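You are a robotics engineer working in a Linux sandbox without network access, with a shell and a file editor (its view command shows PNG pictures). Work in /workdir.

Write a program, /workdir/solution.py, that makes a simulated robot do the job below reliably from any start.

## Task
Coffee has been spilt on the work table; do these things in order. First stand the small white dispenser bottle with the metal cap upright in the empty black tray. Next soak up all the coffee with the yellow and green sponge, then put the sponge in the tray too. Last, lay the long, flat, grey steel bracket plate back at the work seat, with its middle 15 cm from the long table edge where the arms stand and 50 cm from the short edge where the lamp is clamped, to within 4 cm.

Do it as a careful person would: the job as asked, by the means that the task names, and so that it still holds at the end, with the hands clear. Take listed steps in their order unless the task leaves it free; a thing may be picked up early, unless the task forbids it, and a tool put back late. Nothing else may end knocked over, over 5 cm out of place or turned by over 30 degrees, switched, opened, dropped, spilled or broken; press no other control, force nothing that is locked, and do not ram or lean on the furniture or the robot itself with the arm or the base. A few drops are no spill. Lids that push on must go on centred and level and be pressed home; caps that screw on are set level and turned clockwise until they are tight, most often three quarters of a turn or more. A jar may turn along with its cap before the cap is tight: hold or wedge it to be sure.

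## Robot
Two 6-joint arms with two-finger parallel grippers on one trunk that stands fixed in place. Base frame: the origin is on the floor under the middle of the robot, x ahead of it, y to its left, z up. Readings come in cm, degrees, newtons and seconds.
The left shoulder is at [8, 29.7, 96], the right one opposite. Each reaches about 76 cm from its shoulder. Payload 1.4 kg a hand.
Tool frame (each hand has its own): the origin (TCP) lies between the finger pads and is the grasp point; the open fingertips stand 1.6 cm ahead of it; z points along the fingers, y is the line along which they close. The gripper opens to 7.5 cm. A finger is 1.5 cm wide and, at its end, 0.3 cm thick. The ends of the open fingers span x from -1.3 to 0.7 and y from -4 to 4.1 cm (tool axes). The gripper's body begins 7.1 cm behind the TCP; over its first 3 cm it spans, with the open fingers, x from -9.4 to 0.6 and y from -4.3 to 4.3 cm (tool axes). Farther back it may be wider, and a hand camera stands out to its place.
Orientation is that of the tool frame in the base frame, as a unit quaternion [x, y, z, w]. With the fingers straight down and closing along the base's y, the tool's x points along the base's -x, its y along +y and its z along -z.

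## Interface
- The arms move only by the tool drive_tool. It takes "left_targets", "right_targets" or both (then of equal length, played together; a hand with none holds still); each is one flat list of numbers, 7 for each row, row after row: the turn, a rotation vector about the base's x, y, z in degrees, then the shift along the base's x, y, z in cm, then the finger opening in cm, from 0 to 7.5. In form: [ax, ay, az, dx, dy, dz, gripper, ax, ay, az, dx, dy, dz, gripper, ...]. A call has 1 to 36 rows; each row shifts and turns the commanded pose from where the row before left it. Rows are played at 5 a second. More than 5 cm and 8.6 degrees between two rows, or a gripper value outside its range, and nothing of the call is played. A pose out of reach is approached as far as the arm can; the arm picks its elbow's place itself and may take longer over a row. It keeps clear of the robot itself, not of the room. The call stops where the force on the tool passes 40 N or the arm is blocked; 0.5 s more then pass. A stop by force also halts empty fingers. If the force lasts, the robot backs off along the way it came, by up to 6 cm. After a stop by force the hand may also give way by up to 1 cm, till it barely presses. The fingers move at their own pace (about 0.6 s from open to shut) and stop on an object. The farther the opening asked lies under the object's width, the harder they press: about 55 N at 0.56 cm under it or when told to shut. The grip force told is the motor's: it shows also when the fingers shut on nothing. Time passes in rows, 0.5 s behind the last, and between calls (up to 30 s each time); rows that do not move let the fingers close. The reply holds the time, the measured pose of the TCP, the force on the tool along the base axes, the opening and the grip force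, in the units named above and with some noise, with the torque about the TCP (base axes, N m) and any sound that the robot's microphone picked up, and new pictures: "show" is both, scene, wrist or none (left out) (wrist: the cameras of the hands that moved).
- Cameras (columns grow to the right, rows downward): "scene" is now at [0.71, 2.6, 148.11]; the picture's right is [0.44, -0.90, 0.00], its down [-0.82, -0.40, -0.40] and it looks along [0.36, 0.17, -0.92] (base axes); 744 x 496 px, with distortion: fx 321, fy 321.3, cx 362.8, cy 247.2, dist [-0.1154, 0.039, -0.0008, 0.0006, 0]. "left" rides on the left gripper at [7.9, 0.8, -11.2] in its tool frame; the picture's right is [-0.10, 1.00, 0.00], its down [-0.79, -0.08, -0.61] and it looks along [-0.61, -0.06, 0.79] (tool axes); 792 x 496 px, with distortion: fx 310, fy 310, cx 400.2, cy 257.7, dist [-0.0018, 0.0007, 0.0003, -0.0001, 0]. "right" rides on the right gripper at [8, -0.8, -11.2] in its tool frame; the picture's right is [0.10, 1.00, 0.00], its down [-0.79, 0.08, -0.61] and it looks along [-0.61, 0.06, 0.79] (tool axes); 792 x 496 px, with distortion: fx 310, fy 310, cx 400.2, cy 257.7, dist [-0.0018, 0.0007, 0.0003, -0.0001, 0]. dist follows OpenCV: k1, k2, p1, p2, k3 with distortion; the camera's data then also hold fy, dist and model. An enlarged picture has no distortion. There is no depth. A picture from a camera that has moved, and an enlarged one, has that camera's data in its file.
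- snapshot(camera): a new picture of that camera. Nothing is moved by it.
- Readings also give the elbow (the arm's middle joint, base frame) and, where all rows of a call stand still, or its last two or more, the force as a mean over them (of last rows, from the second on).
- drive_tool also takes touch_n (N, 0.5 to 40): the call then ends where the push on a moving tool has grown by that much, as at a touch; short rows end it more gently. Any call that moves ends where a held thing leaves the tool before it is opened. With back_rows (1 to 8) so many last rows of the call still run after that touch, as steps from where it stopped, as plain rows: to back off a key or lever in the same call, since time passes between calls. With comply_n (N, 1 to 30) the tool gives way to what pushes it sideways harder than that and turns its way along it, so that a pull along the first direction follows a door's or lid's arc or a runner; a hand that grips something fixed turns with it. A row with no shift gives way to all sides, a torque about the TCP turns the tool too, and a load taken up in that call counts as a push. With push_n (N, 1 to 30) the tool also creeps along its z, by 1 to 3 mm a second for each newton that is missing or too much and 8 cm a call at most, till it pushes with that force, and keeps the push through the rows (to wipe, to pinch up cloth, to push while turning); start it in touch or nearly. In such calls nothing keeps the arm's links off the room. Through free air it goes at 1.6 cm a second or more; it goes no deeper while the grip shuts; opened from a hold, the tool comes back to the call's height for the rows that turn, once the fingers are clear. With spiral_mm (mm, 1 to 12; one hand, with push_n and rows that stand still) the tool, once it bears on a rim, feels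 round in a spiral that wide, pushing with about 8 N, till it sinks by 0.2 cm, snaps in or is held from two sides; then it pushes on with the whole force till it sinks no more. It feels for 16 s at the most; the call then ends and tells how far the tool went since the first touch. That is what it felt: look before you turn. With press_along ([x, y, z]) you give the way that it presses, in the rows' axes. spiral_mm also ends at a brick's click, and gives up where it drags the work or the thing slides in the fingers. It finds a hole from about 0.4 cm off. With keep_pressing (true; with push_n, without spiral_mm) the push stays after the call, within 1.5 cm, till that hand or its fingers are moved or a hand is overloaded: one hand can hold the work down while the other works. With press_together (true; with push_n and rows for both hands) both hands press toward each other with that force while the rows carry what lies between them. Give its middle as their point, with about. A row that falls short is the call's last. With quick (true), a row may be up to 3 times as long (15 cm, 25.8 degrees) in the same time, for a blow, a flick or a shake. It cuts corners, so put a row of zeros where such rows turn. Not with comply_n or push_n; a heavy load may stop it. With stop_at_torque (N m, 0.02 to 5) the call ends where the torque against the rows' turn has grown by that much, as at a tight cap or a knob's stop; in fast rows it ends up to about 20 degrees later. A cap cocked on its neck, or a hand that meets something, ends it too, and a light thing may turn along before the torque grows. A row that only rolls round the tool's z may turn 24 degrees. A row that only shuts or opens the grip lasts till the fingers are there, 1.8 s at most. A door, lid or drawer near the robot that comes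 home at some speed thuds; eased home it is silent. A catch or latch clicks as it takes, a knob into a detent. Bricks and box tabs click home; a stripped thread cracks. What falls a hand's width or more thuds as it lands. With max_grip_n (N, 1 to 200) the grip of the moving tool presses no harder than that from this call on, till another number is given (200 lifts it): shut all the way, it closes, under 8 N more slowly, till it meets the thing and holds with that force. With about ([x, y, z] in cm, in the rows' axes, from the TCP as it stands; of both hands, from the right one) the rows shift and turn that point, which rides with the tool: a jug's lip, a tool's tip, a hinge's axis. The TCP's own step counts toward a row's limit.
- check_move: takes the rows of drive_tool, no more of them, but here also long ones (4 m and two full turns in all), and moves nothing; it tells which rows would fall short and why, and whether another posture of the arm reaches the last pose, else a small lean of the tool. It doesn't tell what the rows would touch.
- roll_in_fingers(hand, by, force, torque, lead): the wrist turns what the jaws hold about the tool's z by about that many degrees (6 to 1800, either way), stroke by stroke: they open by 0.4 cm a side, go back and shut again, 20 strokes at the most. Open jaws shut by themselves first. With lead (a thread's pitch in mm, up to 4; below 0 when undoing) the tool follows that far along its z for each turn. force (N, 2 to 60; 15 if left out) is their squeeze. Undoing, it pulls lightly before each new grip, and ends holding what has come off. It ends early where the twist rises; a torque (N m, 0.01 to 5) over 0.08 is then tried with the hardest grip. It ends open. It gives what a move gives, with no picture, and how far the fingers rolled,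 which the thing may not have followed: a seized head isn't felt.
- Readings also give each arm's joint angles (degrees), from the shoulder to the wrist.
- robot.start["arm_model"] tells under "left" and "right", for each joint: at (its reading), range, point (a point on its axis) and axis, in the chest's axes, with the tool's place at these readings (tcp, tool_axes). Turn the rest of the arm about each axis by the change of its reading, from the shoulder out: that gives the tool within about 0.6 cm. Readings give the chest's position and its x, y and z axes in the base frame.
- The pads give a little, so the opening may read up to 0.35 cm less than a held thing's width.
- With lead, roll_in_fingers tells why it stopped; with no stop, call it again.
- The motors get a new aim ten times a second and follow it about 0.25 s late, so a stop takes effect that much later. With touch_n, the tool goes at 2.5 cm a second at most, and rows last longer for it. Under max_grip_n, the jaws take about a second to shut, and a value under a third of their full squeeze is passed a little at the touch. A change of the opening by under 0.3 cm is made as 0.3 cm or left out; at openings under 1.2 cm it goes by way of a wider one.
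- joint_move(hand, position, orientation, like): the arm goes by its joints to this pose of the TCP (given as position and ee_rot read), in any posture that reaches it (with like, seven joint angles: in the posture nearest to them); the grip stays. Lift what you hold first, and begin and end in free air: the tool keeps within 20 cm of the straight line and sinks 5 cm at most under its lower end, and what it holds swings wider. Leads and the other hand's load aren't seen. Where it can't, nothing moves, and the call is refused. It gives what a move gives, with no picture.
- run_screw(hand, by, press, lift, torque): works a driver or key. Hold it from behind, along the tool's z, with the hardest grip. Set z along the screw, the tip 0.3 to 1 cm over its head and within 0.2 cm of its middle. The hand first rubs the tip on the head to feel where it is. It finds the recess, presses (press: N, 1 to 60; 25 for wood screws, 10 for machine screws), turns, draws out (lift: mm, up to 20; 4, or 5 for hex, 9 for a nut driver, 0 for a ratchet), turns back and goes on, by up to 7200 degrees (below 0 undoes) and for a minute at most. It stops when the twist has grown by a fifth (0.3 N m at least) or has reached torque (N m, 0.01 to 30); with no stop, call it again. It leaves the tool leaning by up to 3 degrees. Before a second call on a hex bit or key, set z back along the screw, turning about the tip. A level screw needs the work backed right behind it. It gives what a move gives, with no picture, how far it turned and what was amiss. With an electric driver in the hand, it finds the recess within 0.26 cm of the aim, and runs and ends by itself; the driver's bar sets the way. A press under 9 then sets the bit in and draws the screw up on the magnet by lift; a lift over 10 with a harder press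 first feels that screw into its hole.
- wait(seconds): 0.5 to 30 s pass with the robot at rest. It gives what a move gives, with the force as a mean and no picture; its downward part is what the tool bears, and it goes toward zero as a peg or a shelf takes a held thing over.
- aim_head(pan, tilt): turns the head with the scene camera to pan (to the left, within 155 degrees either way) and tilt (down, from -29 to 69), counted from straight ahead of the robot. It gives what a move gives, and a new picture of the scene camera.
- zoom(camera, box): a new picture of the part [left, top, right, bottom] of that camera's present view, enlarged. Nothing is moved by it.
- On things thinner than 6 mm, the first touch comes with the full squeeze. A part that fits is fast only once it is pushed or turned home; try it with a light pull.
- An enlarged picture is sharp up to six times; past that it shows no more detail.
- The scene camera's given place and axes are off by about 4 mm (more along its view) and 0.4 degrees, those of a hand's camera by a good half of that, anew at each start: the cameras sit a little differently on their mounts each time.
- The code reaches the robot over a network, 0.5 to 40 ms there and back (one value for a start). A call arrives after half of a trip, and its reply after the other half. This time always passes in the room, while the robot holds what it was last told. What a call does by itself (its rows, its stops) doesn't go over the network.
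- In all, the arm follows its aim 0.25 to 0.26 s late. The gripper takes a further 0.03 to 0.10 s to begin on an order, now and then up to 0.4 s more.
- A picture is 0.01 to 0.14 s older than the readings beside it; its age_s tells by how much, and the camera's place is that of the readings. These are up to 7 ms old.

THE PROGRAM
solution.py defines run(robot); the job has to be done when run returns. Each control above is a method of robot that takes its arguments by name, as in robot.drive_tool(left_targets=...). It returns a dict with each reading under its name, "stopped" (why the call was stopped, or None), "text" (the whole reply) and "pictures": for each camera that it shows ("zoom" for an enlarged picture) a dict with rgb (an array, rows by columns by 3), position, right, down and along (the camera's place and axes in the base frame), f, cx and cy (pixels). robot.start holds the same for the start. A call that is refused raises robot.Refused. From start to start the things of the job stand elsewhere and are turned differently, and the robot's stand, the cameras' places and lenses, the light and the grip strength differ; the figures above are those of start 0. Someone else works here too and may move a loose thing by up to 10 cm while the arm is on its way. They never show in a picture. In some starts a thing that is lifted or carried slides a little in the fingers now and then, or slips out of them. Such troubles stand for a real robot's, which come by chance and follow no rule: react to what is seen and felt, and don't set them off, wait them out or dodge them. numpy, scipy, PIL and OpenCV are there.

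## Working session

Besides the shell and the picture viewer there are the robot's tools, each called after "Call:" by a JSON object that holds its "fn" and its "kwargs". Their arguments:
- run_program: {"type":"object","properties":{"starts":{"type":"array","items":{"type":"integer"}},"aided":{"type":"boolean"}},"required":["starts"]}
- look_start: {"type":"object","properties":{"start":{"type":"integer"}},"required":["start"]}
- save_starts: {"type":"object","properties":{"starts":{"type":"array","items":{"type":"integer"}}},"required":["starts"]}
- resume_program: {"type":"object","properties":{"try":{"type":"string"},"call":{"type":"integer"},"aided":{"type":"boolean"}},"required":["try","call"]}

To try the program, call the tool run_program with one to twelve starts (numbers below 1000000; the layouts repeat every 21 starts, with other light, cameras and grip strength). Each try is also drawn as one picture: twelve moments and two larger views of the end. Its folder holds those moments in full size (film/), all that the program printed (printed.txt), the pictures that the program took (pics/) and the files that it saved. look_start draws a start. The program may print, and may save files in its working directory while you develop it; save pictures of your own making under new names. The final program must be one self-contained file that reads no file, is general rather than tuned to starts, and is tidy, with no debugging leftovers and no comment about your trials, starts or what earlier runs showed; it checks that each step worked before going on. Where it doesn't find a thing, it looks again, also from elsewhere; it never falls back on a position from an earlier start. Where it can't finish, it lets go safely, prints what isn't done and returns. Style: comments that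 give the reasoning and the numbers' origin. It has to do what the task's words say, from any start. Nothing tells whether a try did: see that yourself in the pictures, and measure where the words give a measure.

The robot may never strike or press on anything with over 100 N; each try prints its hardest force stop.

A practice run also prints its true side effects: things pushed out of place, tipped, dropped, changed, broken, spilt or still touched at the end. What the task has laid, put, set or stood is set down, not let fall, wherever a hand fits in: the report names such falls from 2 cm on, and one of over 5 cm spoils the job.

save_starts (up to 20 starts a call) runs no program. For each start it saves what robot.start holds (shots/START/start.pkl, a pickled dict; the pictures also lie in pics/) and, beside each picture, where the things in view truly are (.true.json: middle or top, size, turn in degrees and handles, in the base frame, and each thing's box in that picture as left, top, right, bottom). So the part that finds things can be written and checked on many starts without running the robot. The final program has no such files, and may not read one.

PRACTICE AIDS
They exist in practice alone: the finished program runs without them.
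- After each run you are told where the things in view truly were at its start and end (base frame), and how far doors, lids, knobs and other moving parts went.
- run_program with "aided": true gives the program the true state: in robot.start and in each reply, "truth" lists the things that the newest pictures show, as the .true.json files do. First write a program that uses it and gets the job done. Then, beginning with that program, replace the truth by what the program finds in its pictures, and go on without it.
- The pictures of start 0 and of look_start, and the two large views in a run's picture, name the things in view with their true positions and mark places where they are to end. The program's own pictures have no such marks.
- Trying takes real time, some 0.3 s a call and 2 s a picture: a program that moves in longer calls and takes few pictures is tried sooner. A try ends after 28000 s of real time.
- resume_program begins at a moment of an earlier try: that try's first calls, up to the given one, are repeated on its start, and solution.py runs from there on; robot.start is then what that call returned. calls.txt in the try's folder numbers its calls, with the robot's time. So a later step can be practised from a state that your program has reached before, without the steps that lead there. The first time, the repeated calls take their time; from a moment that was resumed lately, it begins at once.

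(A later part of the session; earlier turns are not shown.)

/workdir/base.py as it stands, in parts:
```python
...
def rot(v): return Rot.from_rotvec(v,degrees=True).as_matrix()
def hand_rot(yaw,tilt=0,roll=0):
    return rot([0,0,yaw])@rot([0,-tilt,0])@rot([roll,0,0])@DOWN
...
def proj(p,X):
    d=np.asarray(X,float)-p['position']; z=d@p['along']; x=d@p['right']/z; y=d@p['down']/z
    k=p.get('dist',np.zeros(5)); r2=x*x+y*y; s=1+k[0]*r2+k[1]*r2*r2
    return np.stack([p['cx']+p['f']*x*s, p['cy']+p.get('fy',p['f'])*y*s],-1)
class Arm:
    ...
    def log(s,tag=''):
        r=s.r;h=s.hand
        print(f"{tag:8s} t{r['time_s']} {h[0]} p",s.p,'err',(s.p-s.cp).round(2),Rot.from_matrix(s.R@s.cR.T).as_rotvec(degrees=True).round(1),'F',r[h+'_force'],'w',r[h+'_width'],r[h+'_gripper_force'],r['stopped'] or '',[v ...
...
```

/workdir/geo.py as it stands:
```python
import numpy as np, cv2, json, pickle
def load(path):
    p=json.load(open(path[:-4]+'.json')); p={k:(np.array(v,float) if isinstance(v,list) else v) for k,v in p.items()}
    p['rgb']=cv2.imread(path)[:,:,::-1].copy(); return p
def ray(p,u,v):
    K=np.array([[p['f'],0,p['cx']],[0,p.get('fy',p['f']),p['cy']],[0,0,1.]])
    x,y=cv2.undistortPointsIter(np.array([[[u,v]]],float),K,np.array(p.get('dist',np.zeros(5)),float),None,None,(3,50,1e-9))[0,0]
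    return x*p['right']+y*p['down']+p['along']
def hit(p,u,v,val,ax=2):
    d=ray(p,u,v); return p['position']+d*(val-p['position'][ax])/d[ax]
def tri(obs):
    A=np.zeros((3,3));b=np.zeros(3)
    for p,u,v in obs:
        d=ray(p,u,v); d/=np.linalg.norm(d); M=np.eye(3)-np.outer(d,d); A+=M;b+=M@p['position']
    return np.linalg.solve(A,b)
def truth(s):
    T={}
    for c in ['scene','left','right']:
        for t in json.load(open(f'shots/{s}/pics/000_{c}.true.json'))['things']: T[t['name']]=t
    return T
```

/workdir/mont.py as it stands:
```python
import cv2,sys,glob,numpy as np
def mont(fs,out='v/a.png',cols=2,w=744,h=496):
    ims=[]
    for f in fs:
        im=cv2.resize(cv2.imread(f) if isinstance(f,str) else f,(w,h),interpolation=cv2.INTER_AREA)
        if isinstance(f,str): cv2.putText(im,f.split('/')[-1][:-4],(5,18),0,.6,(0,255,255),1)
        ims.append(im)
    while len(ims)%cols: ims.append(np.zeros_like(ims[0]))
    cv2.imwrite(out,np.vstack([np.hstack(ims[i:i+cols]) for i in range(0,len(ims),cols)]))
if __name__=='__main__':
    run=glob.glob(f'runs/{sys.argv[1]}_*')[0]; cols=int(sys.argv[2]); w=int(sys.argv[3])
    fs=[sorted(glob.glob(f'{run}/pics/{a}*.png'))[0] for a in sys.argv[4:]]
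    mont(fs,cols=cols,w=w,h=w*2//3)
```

Call:
{"fn": "run_program", "kwargs": {"starts": [0,2,3,5,6,7,8,9,10,11,12,13], "aided": true}}

```text
start 0: the program ran to its end; ended at 12 s after 11 calls; force stops 0; side effects: none; picture: runs/008_start0/film.png
truly, at the start (base frame, cm): alcohol dispenser middle [48.8, -15.7, 79.6], turned 11.0 degrees; parts tray top [54.4, 10.7, 75.4], turned -8.0 degrees; sponge middle [49.4, 39.6, 76.6]; steel bracket middle [38.4, -9.6, 75.1], turned -165.0 degrees; stained table front top [30.0, 17.0, 75.0], turned -90.0 degrees; lamp switch middle [47.5, -23.6, 78.2], turned to 12.0 degrees (shut -12.0, open 12.0); pliers middle [34.9, 47.8, 75.8], turned -178.0 degrees; black parts tray middle [54.4, 10.7, 76.1], turned -8.0 degrees; keyboard flat lead middle [36.7, 59.6, 77.7], turned to -0.1 degrees (shut -25.0, open 150.0); keyboard flat lead end middle [42.0, 61.4, 78.3], turned to -0.0 degrees (shut -25.0, open 150.0)
truly, at the end (base frame, cm): alcohol dispenser middle [48.8, -15.7, 79.6], turned 11.0 degrees; parts tray top [54.4, 10.7, 75.4], turned -8.0 degrees; sponge middle [49.4, 39.6, 76.6]; steel bracket middle [38.4, -9.6, 75.1], turned -165.0 degrees; stained table front top [30.0, 17.0, 75.0], turned -90.0 degrees; keyboard flat lead middle [36.7, 59.6, 77.7], turned to -0.1 degrees (shut -25.0, open 150.0); keyboard flat lead end middle [42.0, 61.4, 78.3], turned to -0.0 degrees (shut -25.0, open 150.0); big flat screwdriver middle [36.3, 76.0, 77.0], turned 65.0 degrees; pliers middle [34.9, 47.8, 75.8], turned -178.0 degrees; laptop top case middle [37.1, 74.0, 75.6], turned -90.0 degrees; new laptop keyboard middle [40.2, 74.3, 75.6], turned -90.0 degrees; steel pry tool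 middle [50.4, 70.6, 75.4], turned -92.0 degrees; silicone repair mat middle [45.7, 73.3, 75.4], turned -90.0 degrees; tweezers arm middle [57.1, 65.4, 76.1], turned to -0.0 degrees (shut 0.0, open 3.0); steel tweezers middle [57.0, 64.9, 75.6], turned -94.0 degrees; black plastic strip middle [52.2, 76.8, 75.7], turned -106.0 degrees
truly, parts that move: lamp switch turns from -12 (shut) to 12 (open) degrees: 12 at the start, 12 to 12 on the way, 12 at the end; keyboard flat lead turns from -25 (shut) to 150 (open) degrees: -0.1 at the start, -0.1 to -0.1 on the way, -0.1 at the end; keyboard flat lead end turns from -25 (shut) to 150 (open) degrees: -0 at the start, -0 to -0 on the way, -0 at the end; tweezers arm turns from 0 (shut) to 3 (open) degrees: -0 at the start, -0 to -0 on the way, -0 at the end

start 2: the program ran to its end; ended at 11 s after 10 calls; force stops 0; side effects: none; picture: runs/008_start2/film.png
truly, at the start (base frame, cm): alcohol dispenser middle [55.2, -21.6, 79.6], turned -63.0 degrees; parts tray top [52.6, -1.6, 75.4], turned 180.0 degrees; sponge middle [51.4, 20.8, 76.6]; steel bracket middle [34.1, -16.6, 75.1], turned 104.0 degrees; stained table front top [30.0, 12.0, 75.0], turned -90.0 degrees; pliers middle [34.9, 42.8, 75.8], turned -178.0 degrees; black parts tray middle [52.6, -1.6, 76.1], turned 180.0 degrees; lamp switch middle [47.5, -28.6, 78.2], turned to 12.0 degrees (shut -12.0, open 12.0); keyboard flat lead end middle [42.0, 56.4, 78.3], turned to -0.0 degrees (shut -25.0, open 150.0); insulating tape middle [75.3, 17.0, 75.9], turned -90.0 degrees
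truly, at the end (base frame, cm): alcohol dispenser middle [55.2, -21.6, 79.6], turned -63.0 degrees; parts tray top [52.6, -1.6, 75.4], turned 180.0 degrees; sponge middle [51.4, 20.8, 76.6]; steel bracket middle [34.1, -16.6, 75.1], turned 104.0 degrees; stained table front top [30.0, 12.0, 75.0], turned -90.0 degrees; keyboard flat lead middle [36.7, 54.6, 77.7], turned to -0.1 degrees (shut -25.0, open 150.0); keyboard flat lead end middle [42.0, 56.4, 78.3], turned to -0.0 degrees (shut -25.0, open 150.0); big flat screwdriver middle [36.3, 71.0, 77.0], turned 65.0 degrees; laptop top case middle [37.1, 69.0, 75.6], turned -90.0 degrees; new laptop keyboard middle [40.2, 69.3, 75.6], turned -90.0 degrees; silicone repair mat middle [45.7, 68.3, 75.4], turned -90.0 degrees; steel pry tool middle [50.4, 65.6, 75.4], turned -92.0 degrees; pliers middle [34.9, 42.8, 75.8], turned -178.0 degrees; black plastic strip middle [52.2, 71.8, 75.7], turned -106.0 degrees; tweezers arm middle [57.0, 60.4, 76.1], turned to -0.0 degrees (shut 0.0, open 3.0); steel tweezers middle [57.0, 59.9, 75.6], turned -94.0 degrees
truly, parts that move: lamp switch turns from -12 (shut) to 12 (open) degrees: 12 at the start, 12 to 12 on the way, 12 at the end; keyboard flat lead end turns from -25 (shut) to 150 (open) degrees: -0 at the start, -0 to -0 on the way, -0 at the end; tweezers arm turns from 0 (shut) to 3 (open) degrees: -0 at the start, -0 to -0 on the way, -0 at the end; keyboard flat lead turns from -25 (shut) to 150 (open) degrees: -0.1 at the start, -0.1 to -0.1 on the way, -0.1 at the end

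start 3: the program ran to its end; ended at 13 s after 11 calls; force stops 0; side effects: none; picture: runs/008_start3/film.png
truly, at the start (base frame, cm): alcohol dispenser middle [36.6, -26.4, 79.6], turned -77.0 degrees; parts tray top [50.0, 2.2, 75.4], turned -90.0 degrees; sponge middle [44.0, 28.2, 76.6]; steel bracket middle [29.9, -7.2, 75.1], turned 62.0 degrees; stained table front top [25.0, 17.0, 75.0], turned -90.0 degrees; lamp switch middle [42.5, -23.6, 78.2], turned to 12.0 degrees (shut -12.0, open 12.0); black parts tray middle [50.0, 2.2, 76.1], turned -90.0 degrees; torch middle [67.0, 3.2, 77.2], turned -90.0 degrees; pliers middle [29.9, 47.8, 75.8], turned -178.0 degrees; mobile phone middle [67.0, -21.8, 75.4], turned 0.0 degrees; insulating tape middle [65.0, 15.2, 75.9], turned -90.0 degrees
truly, at the end (base frame, cm): alcohol dispenser middle [36.6, -26.4, 79.6], turned -77.0 degrees; sponge middle [44.0, 28.2, 76.6]; steel bracket middle [29.9, -7.2, 75.1], turned 62.0 degrees; stained table front top [25.0, 17.0, 75.0], turned -90.0 degrees; keyboard flat lead end middle [37.0, 61.4, 78.3], turned to -0.0 degrees (shut -25.0, open 150.0); keyboard flat lead middle [31.7, 59.6, 77.7], turned to -0.1 degrees (shut -25.0, open 150.0); new laptop keyboard middle [35.2, 74.3, 75.6], turned -90.0 degrees; laptop top case middle [32.1, 74.0, 75.6], turned -90.0 degrees; pliers middle [29.9, 47.8, 75.8], turned -178.0 degrees; steel pry tool middle [45.4, 70.6, 75.4], turned -92.0 degrees; silicone repair mat middle [40.7, 73.3, 75.4], turned -90.0 degrees; tweezers arm middle [52.1, 65.4, 76.1], turned to -0.0 degrees (shut 0.0, open 3.0); steel tweezers middle [52.0, 64.9, 75.6], turned -94.0 degrees; black plastic strip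 middle [47.2, 76.8, 75.7], turned -106.0 degrees; small screwdriver middle [56.1, 60.5, 76.7], turned 84.0 degrees; grey plastic strip middle [53.2, 75.8, 75.6], turned -97.0 degrees
truly, parts that move: lamp switch turns from -12 (shut) to 12 (open) degrees: 12 at the start, 12 to 12 on the way, 12 at the end; keyboard flat lead turns from -25 (shut) to 150 (open) degrees: -0.1 at the start, -0.1 to -0.1 on the way, -0.1 at the end; keyboard flat lead end turns from -25 (shut) to 150 (open) degrees: -0 at the start, -0 to -0 on the way, -0 at the end; tweezers arm turns from 0 (shut) to 3 (open) degrees: -0 at the start, -0 to -0 on the way, -0 at the end

start 5: the program ran to its end; ended at 11 s after 10 calls; force stops 0; side effects: none; picture: runs/008_start5/film.png
truly, at the start (base frame, cm): alcohol dispenser middle [54.7, -24.9, 79.6], turned -117.0 degrees; parts tray top [44.3, -3.4, 75.4], turned -159.0 degrees; sponge middle [54.0, 23.7, 76.6]; steel bracket middle [27.4, -22.0, 75.1], turned -89.0 degrees; stained table front top [25.0, 12.0, 75.0], turned -90.0 degrees; black parts tray middle [44.3, -3.4, 76.1], turned -159.0 degrees; lamp switch middle [42.5, -28.6, 78.2], turned to 12.0 degrees (shut -12.0, open 12.0); pliers middle [29.9, 42.8, 75.8], turned -178.0 degrees; insulating tape middle [65.0, 12.2, 75.9], turned -90.0 degrees; torch middle [67.0, 0.2, 77.2], turned -90.0 degrees; small screwdriver middle [56.1, 55.5, 76.7], turned 84.0 degrees
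truly, at the end (base frame, cm): alcohol dispenser middle [54.7, -24.9, 79.6], turned -117.0 degrees; parts tray top [44.3, -3.4, 75.4], turned -159.0 degrees; sponge middle [54.0, 23.7, 76.6]; steel bracket middle [27.4, -22.0, 75.1], turned -89.0 degrees; stained table front top [25.0, 12.0, 75.0], turned -90.0 degrees; keyboard flat lead end middle [37.0, 56.4, 78.3], turned to -0.0 degrees (shut -25.0, open 150.0); keyboard flat lead middle [31.7, 54.6, 77.7], turned to -0.1 degrees (shut -25.0, open 150.0); new laptop keyboard middle [35.2, 69.3, 75.6], turned -90.0 degrees; laptop top case middle [32.1, 69.0, 75.6], turned -90.0 degrees; steel pry tool middle [45.4, 65.6, 75.4], turned -92.0 degrees; silicone repair mat middle [40.7, 68.3, 75.4], turned -90.0 degrees; black plastic strip middle [47.2, 71.8, 75.7], turned -106.0 degrees; tweezers arm middle [52.0, 60.4, 76.1], turned to -0.0 degrees (shut 0.0, open 3.0); steel tweezers middle [52.0, 59.9, 75.6], turned -94.0 degrees; pliers middle [29.9, 42.8, 75.8], turned -178.0 degrees; grey plastic strip middle [53.2, 70.8, 75.6], turned -97.0 degrees
truly, parts that move: lamp switch turns from -12 (shut) to 12 (open) degrees: 12 at the start, 12 to 12 on the way, 12 at the end; tweezers arm turns from 0 (shut) to 3 (open) degrees: -0 at the start, -0 to -0 on the way, -0 at the end; keyboard flat lead end turns from -25 (shut) to 150 (open) degrees: -0 at the start, -0 to -0 on the way, -0 at the end; keyboard flat lead turns from -25 (shut) to 150 (open) degrees: -0.1 at the start, -0.1 to -0.1 on the way, -0.1 at the end

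start 6: the program ran to its end; ended at 11 s after 10 calls; force stops 0; side effects: none; picture: runs/008_start6/film.png
truly, at the start (base frame, cm): alcohol dispenser middle [40.4, -23.2, 79.6], turned -179.0 degrees; parts tray top [58.2, -8.3, 75.4], turned 88.0 degrees; sponge middle [60.4, 19.9, 76.6]; steel bracket middle [36.6, -11.4, 75.1], turned -145.0 degrees; stained table front top [30.0, 7.0, 75.0], turned -90.0 degrees; lamp switch middle [47.5, -33.6, 78.2], turned to 12.0 degrees (shut -12.0, open 12.0); pliers middle [34.9, 37.8, 75.8], turned -178.0 degrees; black parts tray middle [58.2, -8.3, 76.1], turned 88.0 degrees
truly, at the end (base frame, cm): alcohol dispenser middle [40.4, -23.2, 79.6], turned -179.0 degrees; parts tray top [58.2, -8.3, 75.4], turned 88.0 degrees; sponge middle [60.4, 19.9, 76.6]; steel bracket middle [36.6, -11.4, 75.1], turned -145.0 degrees; stained table front top [30.0, 7.0, 75.0], turned -90.0 degrees; big flat screwdriver middle [36.3, 66.0, 77.0], turned 65.0 degrees; laptop top case middle [37.1, 64.0, 75.6], turned -90.0 degrees; new laptop keyboard middle [40.2, 64.3, 75.6], turned -90.0 degrees; keyboard flat lead end middle [42.0, 51.4, 78.3], turned to -0.0 degrees (shut -25.0, open 150.0); keyboard flat lead middle [36.7, 49.6, 77.7], turned to -0.1 degrees (shut -25.0, open 150.0); silicone repair mat middle [45.7, 63.3, 75.4], turned -90.0 degrees; steel pry tool middle [50.4, 60.6, 75.4], turned -92.0 degrees; black plastic strip middle [52.2, 66.8, 75.7], turned -106.0 degrees; pliers middle [34.9, 37.8, 75.8], turned -178.0 degrees; tweezers arm middle [57.0, 55.4, 76.1], turned to -0.0 degrees (shut 0.0, open 3.0); steel tweezers middle [57.0, 54.9, 75.6], turned -94.0 degrees
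truly, parts that move: lamp switch turns from -12 (shut) to 12 (open) degrees: 12 at the start, 12 to 12 on the way, 12 at the end; keyboard flat lead turns from -25 (shut) to 150 (open) degrees: -0.1 at the start, -0.1 to -0.1 on the way, -0.1 at the end; keyboard flat lead end turns from -25 (shut) to 150 (open) degrees: -0 at the start, -0 to -0 on the way, -0 at the end; tweezers arm turns from 0 (shut) to 3 (open) degrees: -0 at the start, -0 to -0 on the way, -0 at the end

start 7: the program ran to its end; ended at 11 s after 10 calls; force stops 0; side effects: none; picture: runs/008_start7/film.png
truly, at the start (base frame, cm): alcohol dispenser middle [46.9, -26.9, 79.6], turned 6.0 degrees; parts tray top [53.7, -4.5, 75.4], turned 97.0 degrees; sponge middle [38.8, 18.5, 76.6]; steel bracket middle [36.5, -6.0, 75.1], turned -148.0 degrees; stained table front top [25.0, 7.0, 75.0], turned -90.0 degrees; lamp switch middle [42.5, -33.6, 78.2], turned to 12.0 degrees (shut -12.0, open 12.0); pliers middle [29.9, 37.8, 75.8], turned -178.0 degrees; black parts tray middle [53.7, -4.5, 76.1], turned 97.0 degrees; insulating tape middle [69.2, 12.0, 75.9], turned -90.0 degrees; torch middle [71.2, 0.0, 77.2], turned -90.0 degrees
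truly, at the end (base frame, cm): alcohol dispenser middle [46.9, -26.9, 79.6], turned 6.0 degrees; parts tray top [53.7, -4.5, 75.4], turned 97.0 degrees; sponge middle [38.8, 18.5, 76.6]; steel bracket middle [36.5, -6.0, 75.1], turned -148.0 degrees; stained table front top [25.0, 7.0, 75.0], turned -90.0 degrees; keyboard flat lead end middle [37.0, 51.4, 78.3], turned to -0.0 degrees (shut -25.0, open 150.0); big flat screwdriver middle [31.3, 66.0, 77.0], turned 65.0 degrees; new laptop keyboard middle [35.2, 64.3, 75.6], turned -90.0 degrees; keyboard flat lead middle [31.7, 49.6, 77.7], turned to -0.1 degrees (shut -25.0, open 150.0); laptop top case middle [32.1, 64.0, 75.6], turned -90.0 degrees; silicone repair mat middle [40.7, 63.3, 75.4], turned -90.0 degrees; steel pry tool middle [45.4, 60.6, 75.4], turned -92.0 degrees; black plastic strip middle [47.2, 66.8, 75.7], turned -106.0 degrees; tweezers arm middle [52.0, 55.4, 76.1], turned to -0.0 degrees (shut 0.0, open 3.0); steel tweezers middle [52.0, 54.9, 75.6], turned -94.0 degrees; grey plastic strip middle [53.2, 65.8, 75.6], turned -97.0 degrees
truly, parts that move: lamp switch turns from -12 (shut) to 12 (open) degrees: 12 at the start, 12 to 12 on the way, 12 at the end; tweezers arm turns from 0 (shut) to 3 (open) degrees: -0 at the start, -0 to -0 on the way, -0 at the end; keyboard flat lead end turns from -25 (shut) to 150 (open) degrees: -0 at the start, -0 to -0 on the way, -0 at the end; keyboard flat lead turns from -25 (shut) to 150 (open) degrees: -0.1 at the start, -0.1 to -0.1 on the way, -0.1 at the end

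start 8: the program ran to its end; ended at 10 s after 10 calls; force stops 0; side effects: none; picture: runs/008_start8/film.png
truly, at the start (base frame, cm): alcohol dispenser middle [55.7, -11.8, 79.6], turned 86.0 degrees; parts tray top [50.4, 10.8, 75.4], turned 103.0 degrees; sponge middle [41.2, 32.9, 76.6]; steel bracket middle [28.8, -14.4, 75.1], turned -31.0 degrees; stained table front top [30.0, 12.0, 75.0], turned -90.0 degrees; black parts tray middle [50.4, 10.8, 76.1], turned 103.0 degrees; lamp switch middle [47.5, -28.6, 78.2], turned to 12.0 degrees (shut -12.0, open 12.0); pliers middle [34.9, 42.8, 75.8], turned -178.0 degrees; keyboard flat lead middle [36.7, 54.6, 77.7], turned to -0.1 degrees (shut -25.0, open 150.0); keyboard flat lead end middle [42.0, 56.4, 78.3], turned to -0.0 degrees (shut -25.0, open 150.0); insulating tape middle [70.0, 23.6, 75.9], turned -90.0 degrees; torch middle [72.0, 11.6, 77.2], turned -90.0 degrees
truly, at the end (base frame, cm): alcohol dispenser middle [55.7, -11.8, 79.6], turned 86.0 degrees; parts tray top [50.4, 10.8, 75.4], turned 103.0 degrees; sponge middle [41.2, 32.9, 76.6]; steel bracket middle [28.8, -14.4, 75.1], turned -31.0 degrees; stained table front top [30.0, 12.0, 75.0], turned -90.0 degrees; keyboard flat lead middle [36.7, 54.6, 77.7], turned to -0.1 degrees (shut -25.0, open 150.0); keyboard flat lead end middle [42.0, 56.4, 78.3], turned to -0.0 degrees (shut -25.0, open 150.0); big flat screwdriver middle [36.3, 71.0, 77.0], turned 65.0 degrees; laptop top case middle [37.1, 69.0, 75.6], turned -90.0 degrees; new laptop keyboard middle [40.2, 69.3, 75.6], turned -90.0 degrees; silicone repair mat middle [45.7, 68.3, 75.4], turned -90.0 degrees; steel pry tool middle [50.4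, 65.6, 75.4], turned -92.0 degrees; pliers middle [34.9, 42.8, 75.8], turned -178.0 degrees; black plastic strip middle [52.2, 71.8, 75.7], turned -106.0 degrees; plastic chip middle [54.5, 66.6, 75.3], turned -82.0 degrees; tweezers arm middle [57.0, 60.4, 76.1], turned to -0.0 degrees (shut 0.0, open 3.0)
truly, parts that move: lamp switch turns from -12 (shut) to 12 (open) degrees: 12 at the start, 12 to 12 on the way, 12 at the end; keyboard flat lead turns from -25 (shut) to 150 (open) degrees: -0.1 at the start, -0.1 to -0.1 on the way, -0.1 at the end; keyboard flat lead end turns from -25 (shut) to 150 (open) degrees: -0 at the start, -0 to -0 on the way, -0 at the end; tweezers arm turns from 0 (shut) to 3 (open) degrees: -0 at the start, -0 to -0 on the way, -0 at the end

start 9: the program ran to its end; ended at 10 s after 10 calls; force stops 0; side effects: none; picture: runs/008_start9/film.png
truly, at the start (base frame, cm): alcohol dispenser middle [43.4, -15.9, 79.6], turned -83.0 degrees; parts tray top [58.8, 6.5, 75.4], turned 174.0 degrees; sponge middle [46.5, 26.5, 76.6]; steel bracket middle [28.0, -0.5, 75.1], turned -1.0 degrees; stained table front top [35.0, 12.0, 75.0], turned -90.0 degrees; lamp switch middle [52.5, -28.6, 78.2], turned to 12.0 degrees (shut -12.0, open 12.0); pliers middle [39.9, 42.8, 75.8], turned -178.0 degrees; keyboard flat lead middle [41.7, 54.6, 77.7], turned to -0.1 degrees (shut -25.0, open 150.0); black parts tray middle [58.8, 6.5, 76.1], turned 174.0 degrees; keyboard flat lead end middle [47.0, 56.4, 78.3], turned to -0.0 degrees (shut -25.0, open 150.0)
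truly, at the end (base frame, cm): alcohol dispenser middle [43.4, -15.9, 79.6], turned -83.0 degrees; parts tray top [58.8, 6.5, 75.4], turned 174.0 degrees; sponge middle [46.5, 26.5, 76.6]; steel bracket middle [28.0, -0.5, 75.1], turned -1.0 degrees; stained table front top [35.0, 12.0, 75.0], turned -90.0 degrees; keyboard flat lead middle [41.7, 54.6, 77.7], turned to -0.1 degrees (shut -25.0, open 150.0); big flat screwdriver middle [41.3, 71.0, 77.0], turned 65.0 degrees; keyboard flat lead end middle [47.0, 56.4, 78.3], turned to -0.0 degrees (shut -25.0, open 150.0); laptop top case middle [42.1, 69.0, 75.6], turned -90.0 degrees; new laptop keyboard middle [45.2, 69.3, 75.6], turned -90.0 degrees; pliers middle [39.9, 42.8, 75.8], turned -178.0 degrees; silicone repair mat middle [50.7, 68.3, 75.4], turned -90.0 degrees; steel pry tool middle [55.4, 65.6, 75.4], turned -92.0 degrees; black plastic strip middle [57.2, 71.8, 75.7], turned -106.0 degrees; tweezers arm middle [62.0, 60.4, 76.1], turned to -0.0 degrees (shut 0.0, open 3.0); steel tweezers middle [62.0, 59.9, 75.6], turned -94.0 degrees
truly, parts that move: lamp switch turns from -12 (shut) to 12 (open) degrees: 12 at the start, 12 to 12 on the way, 12 at the end; keyboard flat lead turns from -25 (shut) to 150 (open) degrees: -0.1 at the start, -0.1 to -0.1 on the way, -0.1 at the end; keyboard flat lead end turns from -25 (shut) to 150 (open) degrees: -0 at the start, -0 to -0 on the way, -0 at the end; tweezers arm turns from 0 (shut) to 3 (open) degrees: -0 at the start, -0 to -0 on the way, -0 at the end

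start 10: the program ran to its end; ended at 10 s after 10 calls; force stops 0; side effects: none; picture: runs/008_start10/film.png
truly, at the start (base frame, cm): alcohol dispenser middle [49.3, -22.3, 79.6], turned -166.0 degrees; parts tray top [52.1, 12.0, 75.4], turned -106.0 degrees; sponge middle [48.4, 32.9, 76.6]; steel bracket middle [35.4, -15.2, 75.1], turned -137.0 degrees; stained table front top [30.0, 12.0, 75.0], turned -90.0 degrees; lamp switch middle [47.5, -28.6, 78.2], turned to 12.0 degrees (shut -12.0, open 12.0); pliers middle [34.9, 42.8, 75.8], turned -178.0 degrees; black parts tray middle [52.1, 12.0, 76.1], turned -106.0 degrees; keyboard flat lead middle [36.7, 54.6, 77.7], turned to -0.1 degrees (shut -25.0, open 150.0); keyboard flat lead end middle [42.0, 56.4, 78.3], turned to -0.0 degrees (shut -25.0, open 150.0)
truly, at the end (base frame, cm): alcohol dispenser middle [49.3, -22.3, 79.6], turned -166.0 degrees; parts tray top [52.1, 12.0, 75.4], turned -106.0 degrees; sponge middle [48.4, 32.9, 76.6]; steel bracket middle [35.4, -15.2, 75.1], turned -137.0 degrees; stained table front top [30.0, 12.0, 75.0], turned -90.0 degrees; keyboard flat lead middle [36.7, 54.6, 77.7], turned to -0.1 degrees (shut -25.0, open 150.0); keyboard flat lead end middle [42.0, 56.4, 78.3], turned to -0.0 degrees (shut -25.0, open 150.0); big flat screwdriver middle [36.3, 71.0, 77.0], turned 65.0 degrees; laptop top case middle [37.1, 69.0, 75.6], turned -90.0 degrees; new laptop keyboard middle [40.2, 69.3, 75.6], turned -90.0 degrees; silicone repair mat middle [45.7, 68.3, 75.4], turned -90.0 degrees; steel pry tool middle [50.4, 65.6, 75.4], turned -92.0 degrees; pliers middle [34.9, 42.8, 75.8], turned -178.0 degrees; black plastic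 strip middle [52.2, 71.8, 75.7], turned -106.0 degrees; tweezers arm middle [57.0, 60.4, 76.1], turned to -0.0 degrees (shut 0.0, open 3.0); steel tweezers middle [57.0, 59.9, 75.6], turned -94.0 degrees
truly, parts that move: lamp switch turns from -12 (shut) to 12 (open) degrees: 12 at the start, 12 to 12 on the way, 12 at the end; keyboard flat lead turns from -25 (shut) to 150 (open) degrees: -0.1 at the start, -0.1 to -0.1 on the way, -0.1 at the end; keyboard flat lead end turns from -25 (shut) to 150 (open) degrees: -0 at the start, -0 to -0 on the way, -0 at the end; tweezers arm turns from 0 (shut) to 3 (open) degrees: -0 at the start, -0 to -0 on the way, -0 at the end

start 11: the program ran to its end; ended at 10 s after 10 calls; force stops 0; side effects: none; picture: runs/008_start11/film.png
truly, at the start (base frame, cm): alcohol dispenser middle [62.9, -16.0, 79.6], turned -73.0 degrees; parts tray top [57.8, 12.1, 75.4], turned 76.0 degrees; sponge middle [62.0, 34.2, 76.6]; steel bracket middle [47.6, -7.9, 75.1], turned -74.0 degrees; stained table front top [35.0, 12.0, 75.0], turned -90.0 degrees; lamp switch middle [52.5, -28.6, 78.2], turned to 12.0 degrees (shut -12.0, open 12.0); pliers middle [39.9, 42.8, 75.8], turned -178.0 degrees; black parts tray middle [57.8, 12.1, 76.1], turned 76.0 degrees
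truly, at the end (base frame, cm): alcohol dispenser middle [62.9, -16.0, 79.6], turned -73.0 degrees; parts tray top [57.8, 12.1, 75.4], turned 76.0 degrees; sponge middle [62.0, 34.2, 76.6]; steel bracket middle [47.6, -7.9, 75.1], turned -74.0 degrees; stained table front top [35.0, 12.0, 75.0], turned -90.0 degrees; keyboard flat lead middle [41.7, 54.6, 77.7], turned to -0.1 degrees (shut -25.0, open 150.0); big flat screwdriver middle [41.3, 71.0, 77.0], turned 65.0 degrees; keyboard flat lead end middle [47.0, 56.4, 78.3], turned to -0.0 degrees (shut -25.0, open 150.0); laptop top case middle [42.1, 69.0, 75.6], turned -90.0 degrees; new laptop keyboard middle [45.2, 69.3, 75.6], turned -90.0 degrees; pliers middle [39.9, 42.8, 75.8], turned -178.0 degrees; silicone repair mat middle [50.7, 68.3, 75.4], turned -90.0 degrees; steel pry tool middle [55.4, 65.6, 75.4], turned -92.0 degrees; black plastic strip middle [57.2, 71.8, 75.7], turned -106.0 degrees; tweezers arm middle [62.0, 60.4, 76.1], turned to -0.0 degrees (shut 0.0, open 3.0); steel tweezers middle [62.0, 59.9, 75.6], turned -94.0 degrees
truly, parts that move: lamp switch turns from -12 (shut) to 12 (open) degrees: 12 at the start, 12 to 12 on the way, 12 at the end; keyboard flat lead turns from -25 (shut) to 150 (open) degrees: -0.1 at the start, -0.1 to -0.1 on the way, -0.1 at the end; keyboard flat lead end turns from -25 (shut) to 150 (open) degrees: -0 at the start, -0 to -0 on the way, -0 at the end; tweezers arm turns from 0 (shut) to 3 (open) degrees: -0 at the start, -0 to -0 on the way, -0 at the end

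start 12: the program ran to its end; ended at 11 s after 10 calls; force stops 0; side effects: none; picture: runs/008_start12/film.png
truly, at the start (base frame, cm): alcohol dispenser middle [56.9, -20.5, 79.6], turned -22.0 degrees; parts tray top [56.9, 4.2, 75.4], turned 88.0 degrees; sponge middle [43.2, 32.1, 76.6]; steel bracket middle [26.0, -12.4, 75.1], turned -95.0 degrees; stained table front top [30.0, 12.0, 75.0], turned -90.0 degrees; lamp switch middle [47.5, -28.5, 78.2], turned to 12.0 degrees (shut -12.0, open 12.0); pliers middle [34.9, 42.8, 75.8], turned -178.0 degrees; keyboard flat lead middle [36.7, 54.7, 77.7], turned to -0.1 degrees (shut -25.0, open 150.0); black parts tray middle [56.9, 4.2, 76.1], turned 88.0 degrees; keyboard flat lead end middle [42.0, 56.5, 78.3], turned to -0.0 degrees (shut -25.0, open 150.0)
truly, at the end (base frame, cm): alcohol dispenser middle [56.9, -20.5, 79.6], turned -22.0 degrees; parts tray top [56.9, 4.2, 75.4], turned 88.0 degrees; sponge middle [43.2, 32.1, 76.6]; steel bracket middle [26.0, -12.4, 75.1], turned -95.0 degrees; stained table front top [30.0, 12.0, 75.0], turned -90.0 degrees; keyboard flat lead middle [36.7, 54.7, 77.7], turned to -0.1 degrees (shut -25.0, open 150.0); keyboard flat lead end middle [42.0, 56.5, 78.3], turned to -0.0 degrees (shut -25.0, open 150.0); big flat screwdriver middle [36.3, 71.0, 77.0], turned 65.0 degrees; laptop top case middle [37.1, 69.0, 75.6], turned -90.0 degrees; new laptop keyboard middle [40.2, 69.3, 75.6], turned -90.0 degrees; pliers middle [34.9, 42.8, 75.8], turned -178.0 degrees; silicone repair mat middle [45.7, 68.3, 75.4], turned -90.0 degrees; steel pry tool middle [50.4, 65.6, 75.4], turned -92.0 degrees; plastic chip middle [54.4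, 66.6, 75.3], turned -82.0 degrees; black plastic strip middle [52.2, 71.9, 75.7], turned -106.0 degrees; tweezers arm middle [57.0, 60.4, 76.1], turned to -0.0 degrees (shut 0.0, open 3.0)
truly, parts that move: lamp switch turns from -12 (shut) to 12 (open) degrees: 12 at the start, 12 to 12 on the way, 12 at the end; keyboard flat lead turns from -25 (shut) to 150 (open) degrees: -0.1 at the start, -0.1 to -0.1 on the way, -0.1 at the end; keyboard flat lead end turns from -25 (shut) to 150 (open) degrees: -0 at the start, -0 to -0 on the way, -0 at the end; tweezers arm turns from 0 (shut) to 3 (open) degrees: -0 at the start, -0 to -0 on the way, -0 at the end

start 13: the program ran to its end; ended at 10 s after 10 calls; force stops 0; side effects: none; picture: runs/008_start13/film.png
truly, at the start (base frame, cm): alcohol dispenser middle [47.5, -6.4, 79.6], turned -119.0 degrees; parts tray top [49.7, 12.6, 75.4], turned 92.0 degrees; sponge middle [57.4, 32.4, 76.6]; steel bracket middle [28.3, -3.2, 75.1], turned 107.0 degrees; stained table front top [30.0, 12.0, 75.0], turned -90.0 degrees; pliers middle [34.9, 42.8, 75.8], turned -178.0 degrees; lamp switch middle [47.5, -28.6, 78.2], turned to 12.0 degrees (shut -12.0, open 12.0); keyboard flat lead middle [36.7, 54.6, 77.7], turned to -0.1 degrees (shut -25.0, open 150.0); black parts tray middle [49.7, 12.6, 76.1], turned 92.0 degrees; keyboard flat lead end middle [42.0, 56.4, 78.3], turned to -0.0 degrees (shut -25.0, open 150.0); small screwdriver middle [61.1, 55.5, 76.7], turned 84.0 degrees; big flat screwdriver middle [36.3, 71.0, 77.0], turned 65.0 degrees; insulating tape middle [70.0, 25.7, 75.9], turned -90.0 degrees; tweezers arm middle [57.0, 60.4, 76.1], turned to -0.0 degrees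 (shut 0.0, open 3.0); laptop top case middle [37.1, 69.0, 75.6], turned -90.0 degrees; steel tweezers middle [57.0, 59.9, 75.6], turned -94.0 degrees
truly, at the end (base frame, cm): alcohol dispenser middle [47.5, -6.4, 79.6], turned -119.0 degrees; parts tray top [49.7, 12.6, 75.4], turned 92.0 degrees; sponge middle [57.4, 32.4, 76.6]; steel bracket middle [28.3, -3.2, 75.1], turned 107.0 degrees; stained table front top [30.0, 12.0, 75.0], turned -90.0 degrees; keyboard flat lead middle [36.7, 54.6, 77.7], turned to -0.1 degrees (shut -25.0, open 150.0); keyboard flat lead end middle [42.0, 56.4, 78.3], turned to -0.0 degrees (shut -25.0, open 150.0); big flat screwdriver middle [36.3, 71.0, 77.0], turned 65.0 degrees; laptop top case middle [37.1, 69.0, 75.6], turned -90.0 degrees; new laptop keyboard middle [40.2, 69.3, 75.6], turned -90.0 degrees; silicone repair mat middle [45.7, 68.3, 75.4], turned -90.0 degrees; steel pry tool middle [50.4, 65.6, 75.4], turned -92.0 degrees; pliers middle [34.9, 42.8, 75.8], turned -178.0 degrees; black plastic strip middle [52.2, 71.8, 75.7], turned -106.0 degrees; tweezers arm middle [57.0, 60.4, 76.1], turned to -0.0 degrees (shut 0.0, open 3.0); steel tweezers middle [57.0, 59.9, 75.6], turned -94.0 degrees
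truly, parts that move: lamp switch turns from -12 (shut) to 12 (open) degrees: 12 at the start, 12 to 12 on the way, 12 at the end; keyboard flat lead turns from -25 (shut) to 150 (open) degrees: -0.1 at the start, -0.1 to -0.1 on the way, -0.1 at the end; keyboard flat lead end turns from -25 (shut) to 150 (open) degrees: -0 at the start, -0 to -0 on the way, -0 at the end; tweezers arm turns from 0 (shut) to 3 (open) degrees: -0 at the start, -0 to -0 on the way, -0 at the end
```

```bash
cd /workdir
ls runs/008_start0/pics | grep png | tr '\n' ' '; python3 - <<'EOF'
from mont import *
g=lambda s,k:sorted(glob.glob(f'runs/008_start{s}/pics/*_{k}.png'))
mont([g(0,'scene')[-1],g(3,'scene')[1],g(3,'scene')[2],g(10,'scene')[2],g(5,'zoom')[0],g(7,'zoom')[0]],cols=3,w=600,h=400)
mont([g(s,'zoom')[k] for k in (1,2) for s in (2,3,5,6,7,8,9,10,11,12)],out='v/b.png',cols=5,w=390,h=260)
EOF
```

```text
000_left.png 000_right.png 000_scene.png 006_scene.png 007_zoom.png 008_zoom.png 009_zoom.png 010_zoom.png 011_scene.png 012_scene.png 
```

View /workdir/v/a.png

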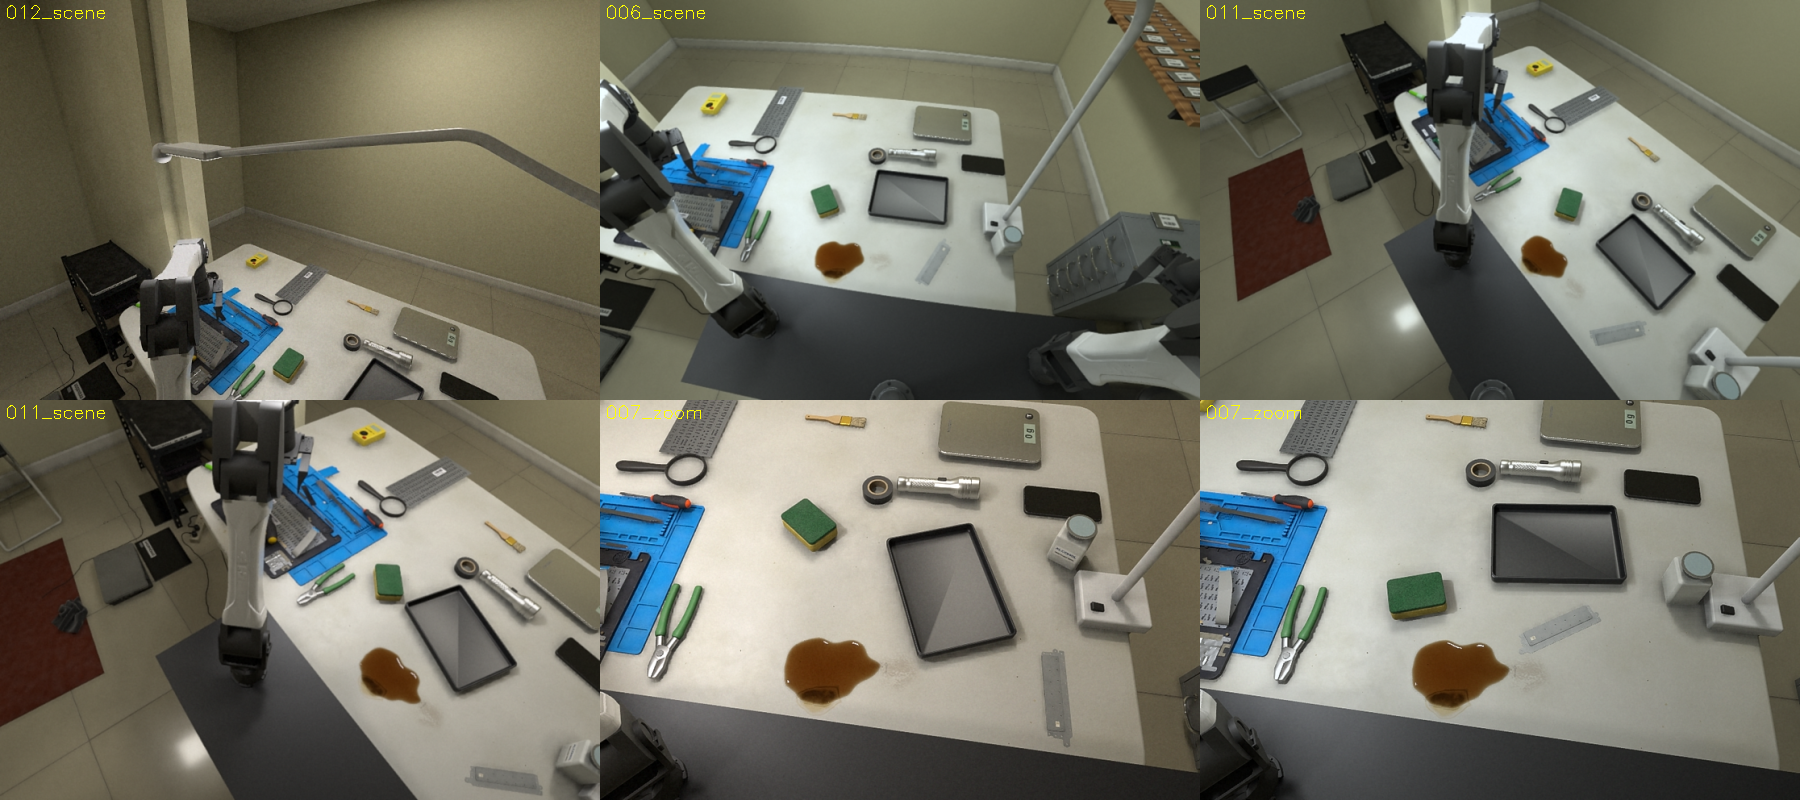

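View /workdir/v/b.png

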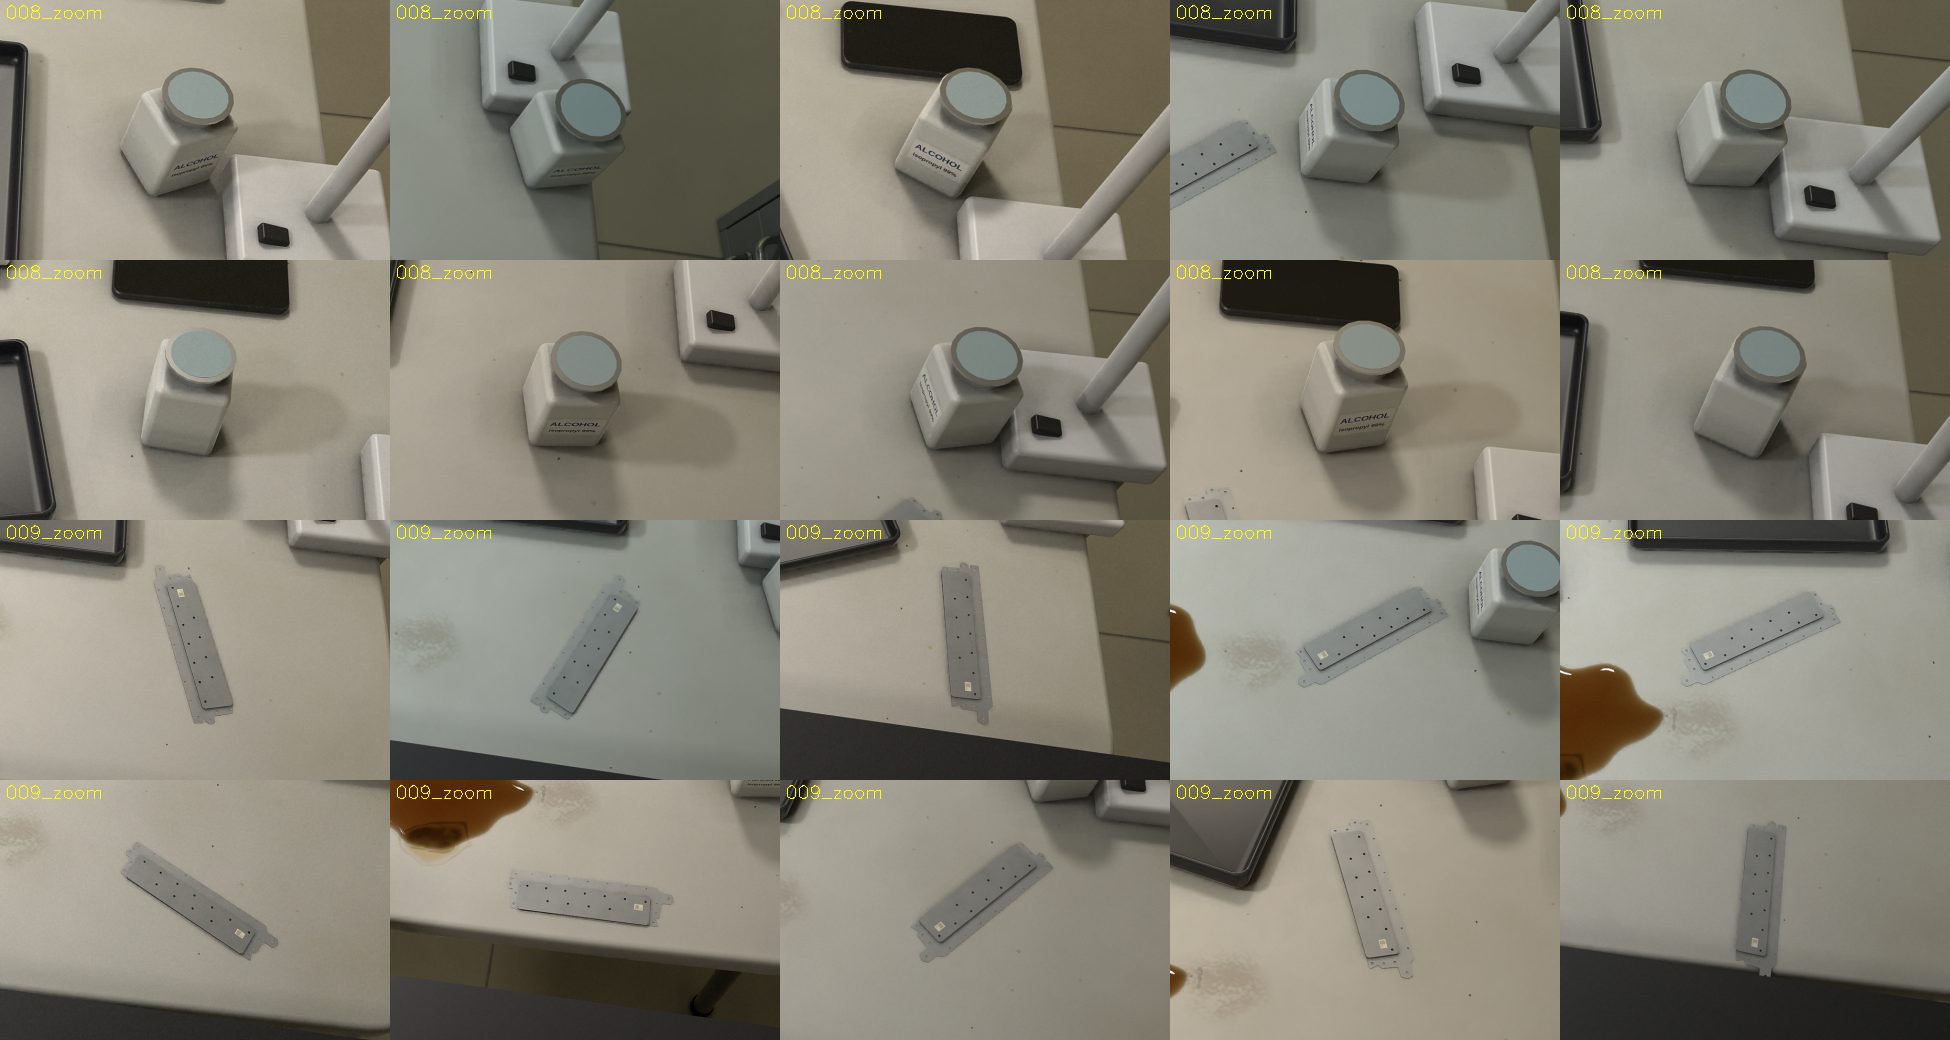

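```bash
cd /workdir
cat > meas.py <<'EOF'
from geo import *; from base import *; import glob
from scipy import ndimage as ni
g=lambda s,k:sorted(glob.glob(f'runs/008_start{s}/pics/*_{k}.png'))
S=(0,2,3,5,6,7,8,9,10,11,12,13)
# bracket: rectify in its own frame, register on the holes, average
res=.02; acc=[]
for s in S:
    p=load(g(s,'zoom')[2]); t=truth(s)['steel bracket']; R=rot([0,0,t['yaw']+90])
    a,b=np.meshgrid(np.arange(-10,10,res),np.arange(4,-4,-res)); X=np.stack([a,b,0*a],-1)@R.T+[*t['centre'][:2],75.3]
    uv=proj(p,X).astype(np.float32); im=cv2.remap(p['rgb'],uv[...,0],uv[...,1],cv2.INTER_CUBIC); acc.append(im)
def hp(im):
    l=np.log(im.astype(np.float32).mean(2)+5); return cv2.GaussianBlur(l,(0,0),3)-cv2.GaussianBlur(l,(0,0),10)
ref=hp(acc[1]); out=[];sh=[]
for im in acc:
    h=hp(im); r=cv2.matchTemplate(h,ref[90:-90,100:-100],cv2.TM_CCOEFF_NORMED); _,mx,_,loc=cv2.minMaxLoc(r)
    M=np.float32([[1,0,loc[0]-100],[0,1,loc[1]-90]]); m=np.zeros(h.shape,np.uint8)
    _,M=cv2.findTransformECC(ref,h,M,cv2.MOTION_AFFINE,(3,100,1e-6)); sh.append(M)
Mm=np.mean(sh,0); Mi=np.linalg.inv(np.vstack([Mm,[0,0,1]]))
print(np.round(Mm,3), np.round(np.std(sh,0),3))
for im,M in zip(acc,sh):
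    o=cv2.warpAffine(im,M@Mi,im.shape[1::-1],flags=cv2.INTER_CUBIC|cv2.WARP_INVERSE_MAP).astype(float); out.append(o/o[150:250,300:700].mean((0,1))*130)
A=np.mean(out,0); h=hp(A); lab,n=ni.label(h<-.075)
for i in range(1,n+1):
    w=np.where(lab==i,-h-.05,0)
    if 15<(lab==i).sum()<200: v,u=ni.center_of_mass(w); print(round(-10+u*res,3),round(4-v*res,3),(lab==i).sum(),h[lab==i].min().round(2))
A=np.clip((A-60)*1.8,0,255).astype(np.uint8)[:,:,::-1].copy()
for x in range(-8,9): cv2.line(A,(int((x+10)/res),0),(int((x+10)/res),15),(0,0,255))
for y in range(-3,4): cv2.line(A,(0,int((4-y)/res)),(100,int((4-y)/res)),(0,0,255))
cv2.rectangle(A,(int(2.3/res),int(2/res)),(int(17.7/res),int(6/res)),(0,255,0))
cv2.imwrite('v/a.png',A)
# lamp base in start 0 (zoom 004/012), corrected by the switch
p=load('runs/004_start0/pics/012_zoom.png'); sc=500/496
sw=hit(p,376,(1246-992)*sc,78.6); print('switch',sw)
for nme,(u,v,z) in dict(pole=(444,1212-992,78),farleft=(290,1120-992,78),farright=(546,1120-992,78),nearright=(584,1297-992,78),nearleft=(315,1297-992,78),nearleftbottom=(306,1330-992,75),edge=(432,2,75)).items(): print(nme,(hit(p,u,v*sc,z)-sw).round(1))
p=load('runs/004_start0/pics/008_zoom.png'); c=hit(p,395,197*sc,84.2); print('cap',c,[(hit(p,u,v*sc,84.2)-c).round(2) for u,v in ((331,192),(458,205),(341,193),(448,203))])
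EOF
python3 meas.py
python3 - <<'EOF'
import cv2,numpy as np
g=lambda x:(255*(x/255.)**0.5).astype(np.uint8)
a=cv2.imread('/workdir/runs/005_start1/pics/011_right.png')[190:]; b=cv2.imread('/workdir/runs/007_start4/pics/064_right.png')[190:]; c=cv2.imread('/workdir/runs/005_start1/pics/012_zoom.png')
top=np.hstack([g(a),g(b)]); A=cv2.imread('/workdir/v/a.png'); bot=np.zeros((498,1584,3),np.uint8); bot[:,:792]=c; bot[:317,792:]=cv2.resize(A,(792,317))
cv2.imwrite('/workdir/v/a.png',np.vstack([top,bot]))
EOF
```

```text
Traceback (most recent call last):
  File "/workdir/meas.py", line 17, in <module>
    _,M=cv2.findTransformECC(ref,h,M,cv2.MOTION_AFFINE,(3,100,1e-6)); sh.append(M)
        ~~~~~~~~~~~~~~~~~~~~^^^^^^^^^^^^^^^^^^^^^^^^^^^^^^^^^^^^^^^^
cv2.error: OpenCV(4.12.0) /io/opencv/modules/video/src/ecc.cpp:589: error: (-7:Iterations do not converge) The algorithm stopped before its convergence. The correlation is going to be minimized. Images may be uncorrelated or non-overlapped in function 'findTransformECC'
```

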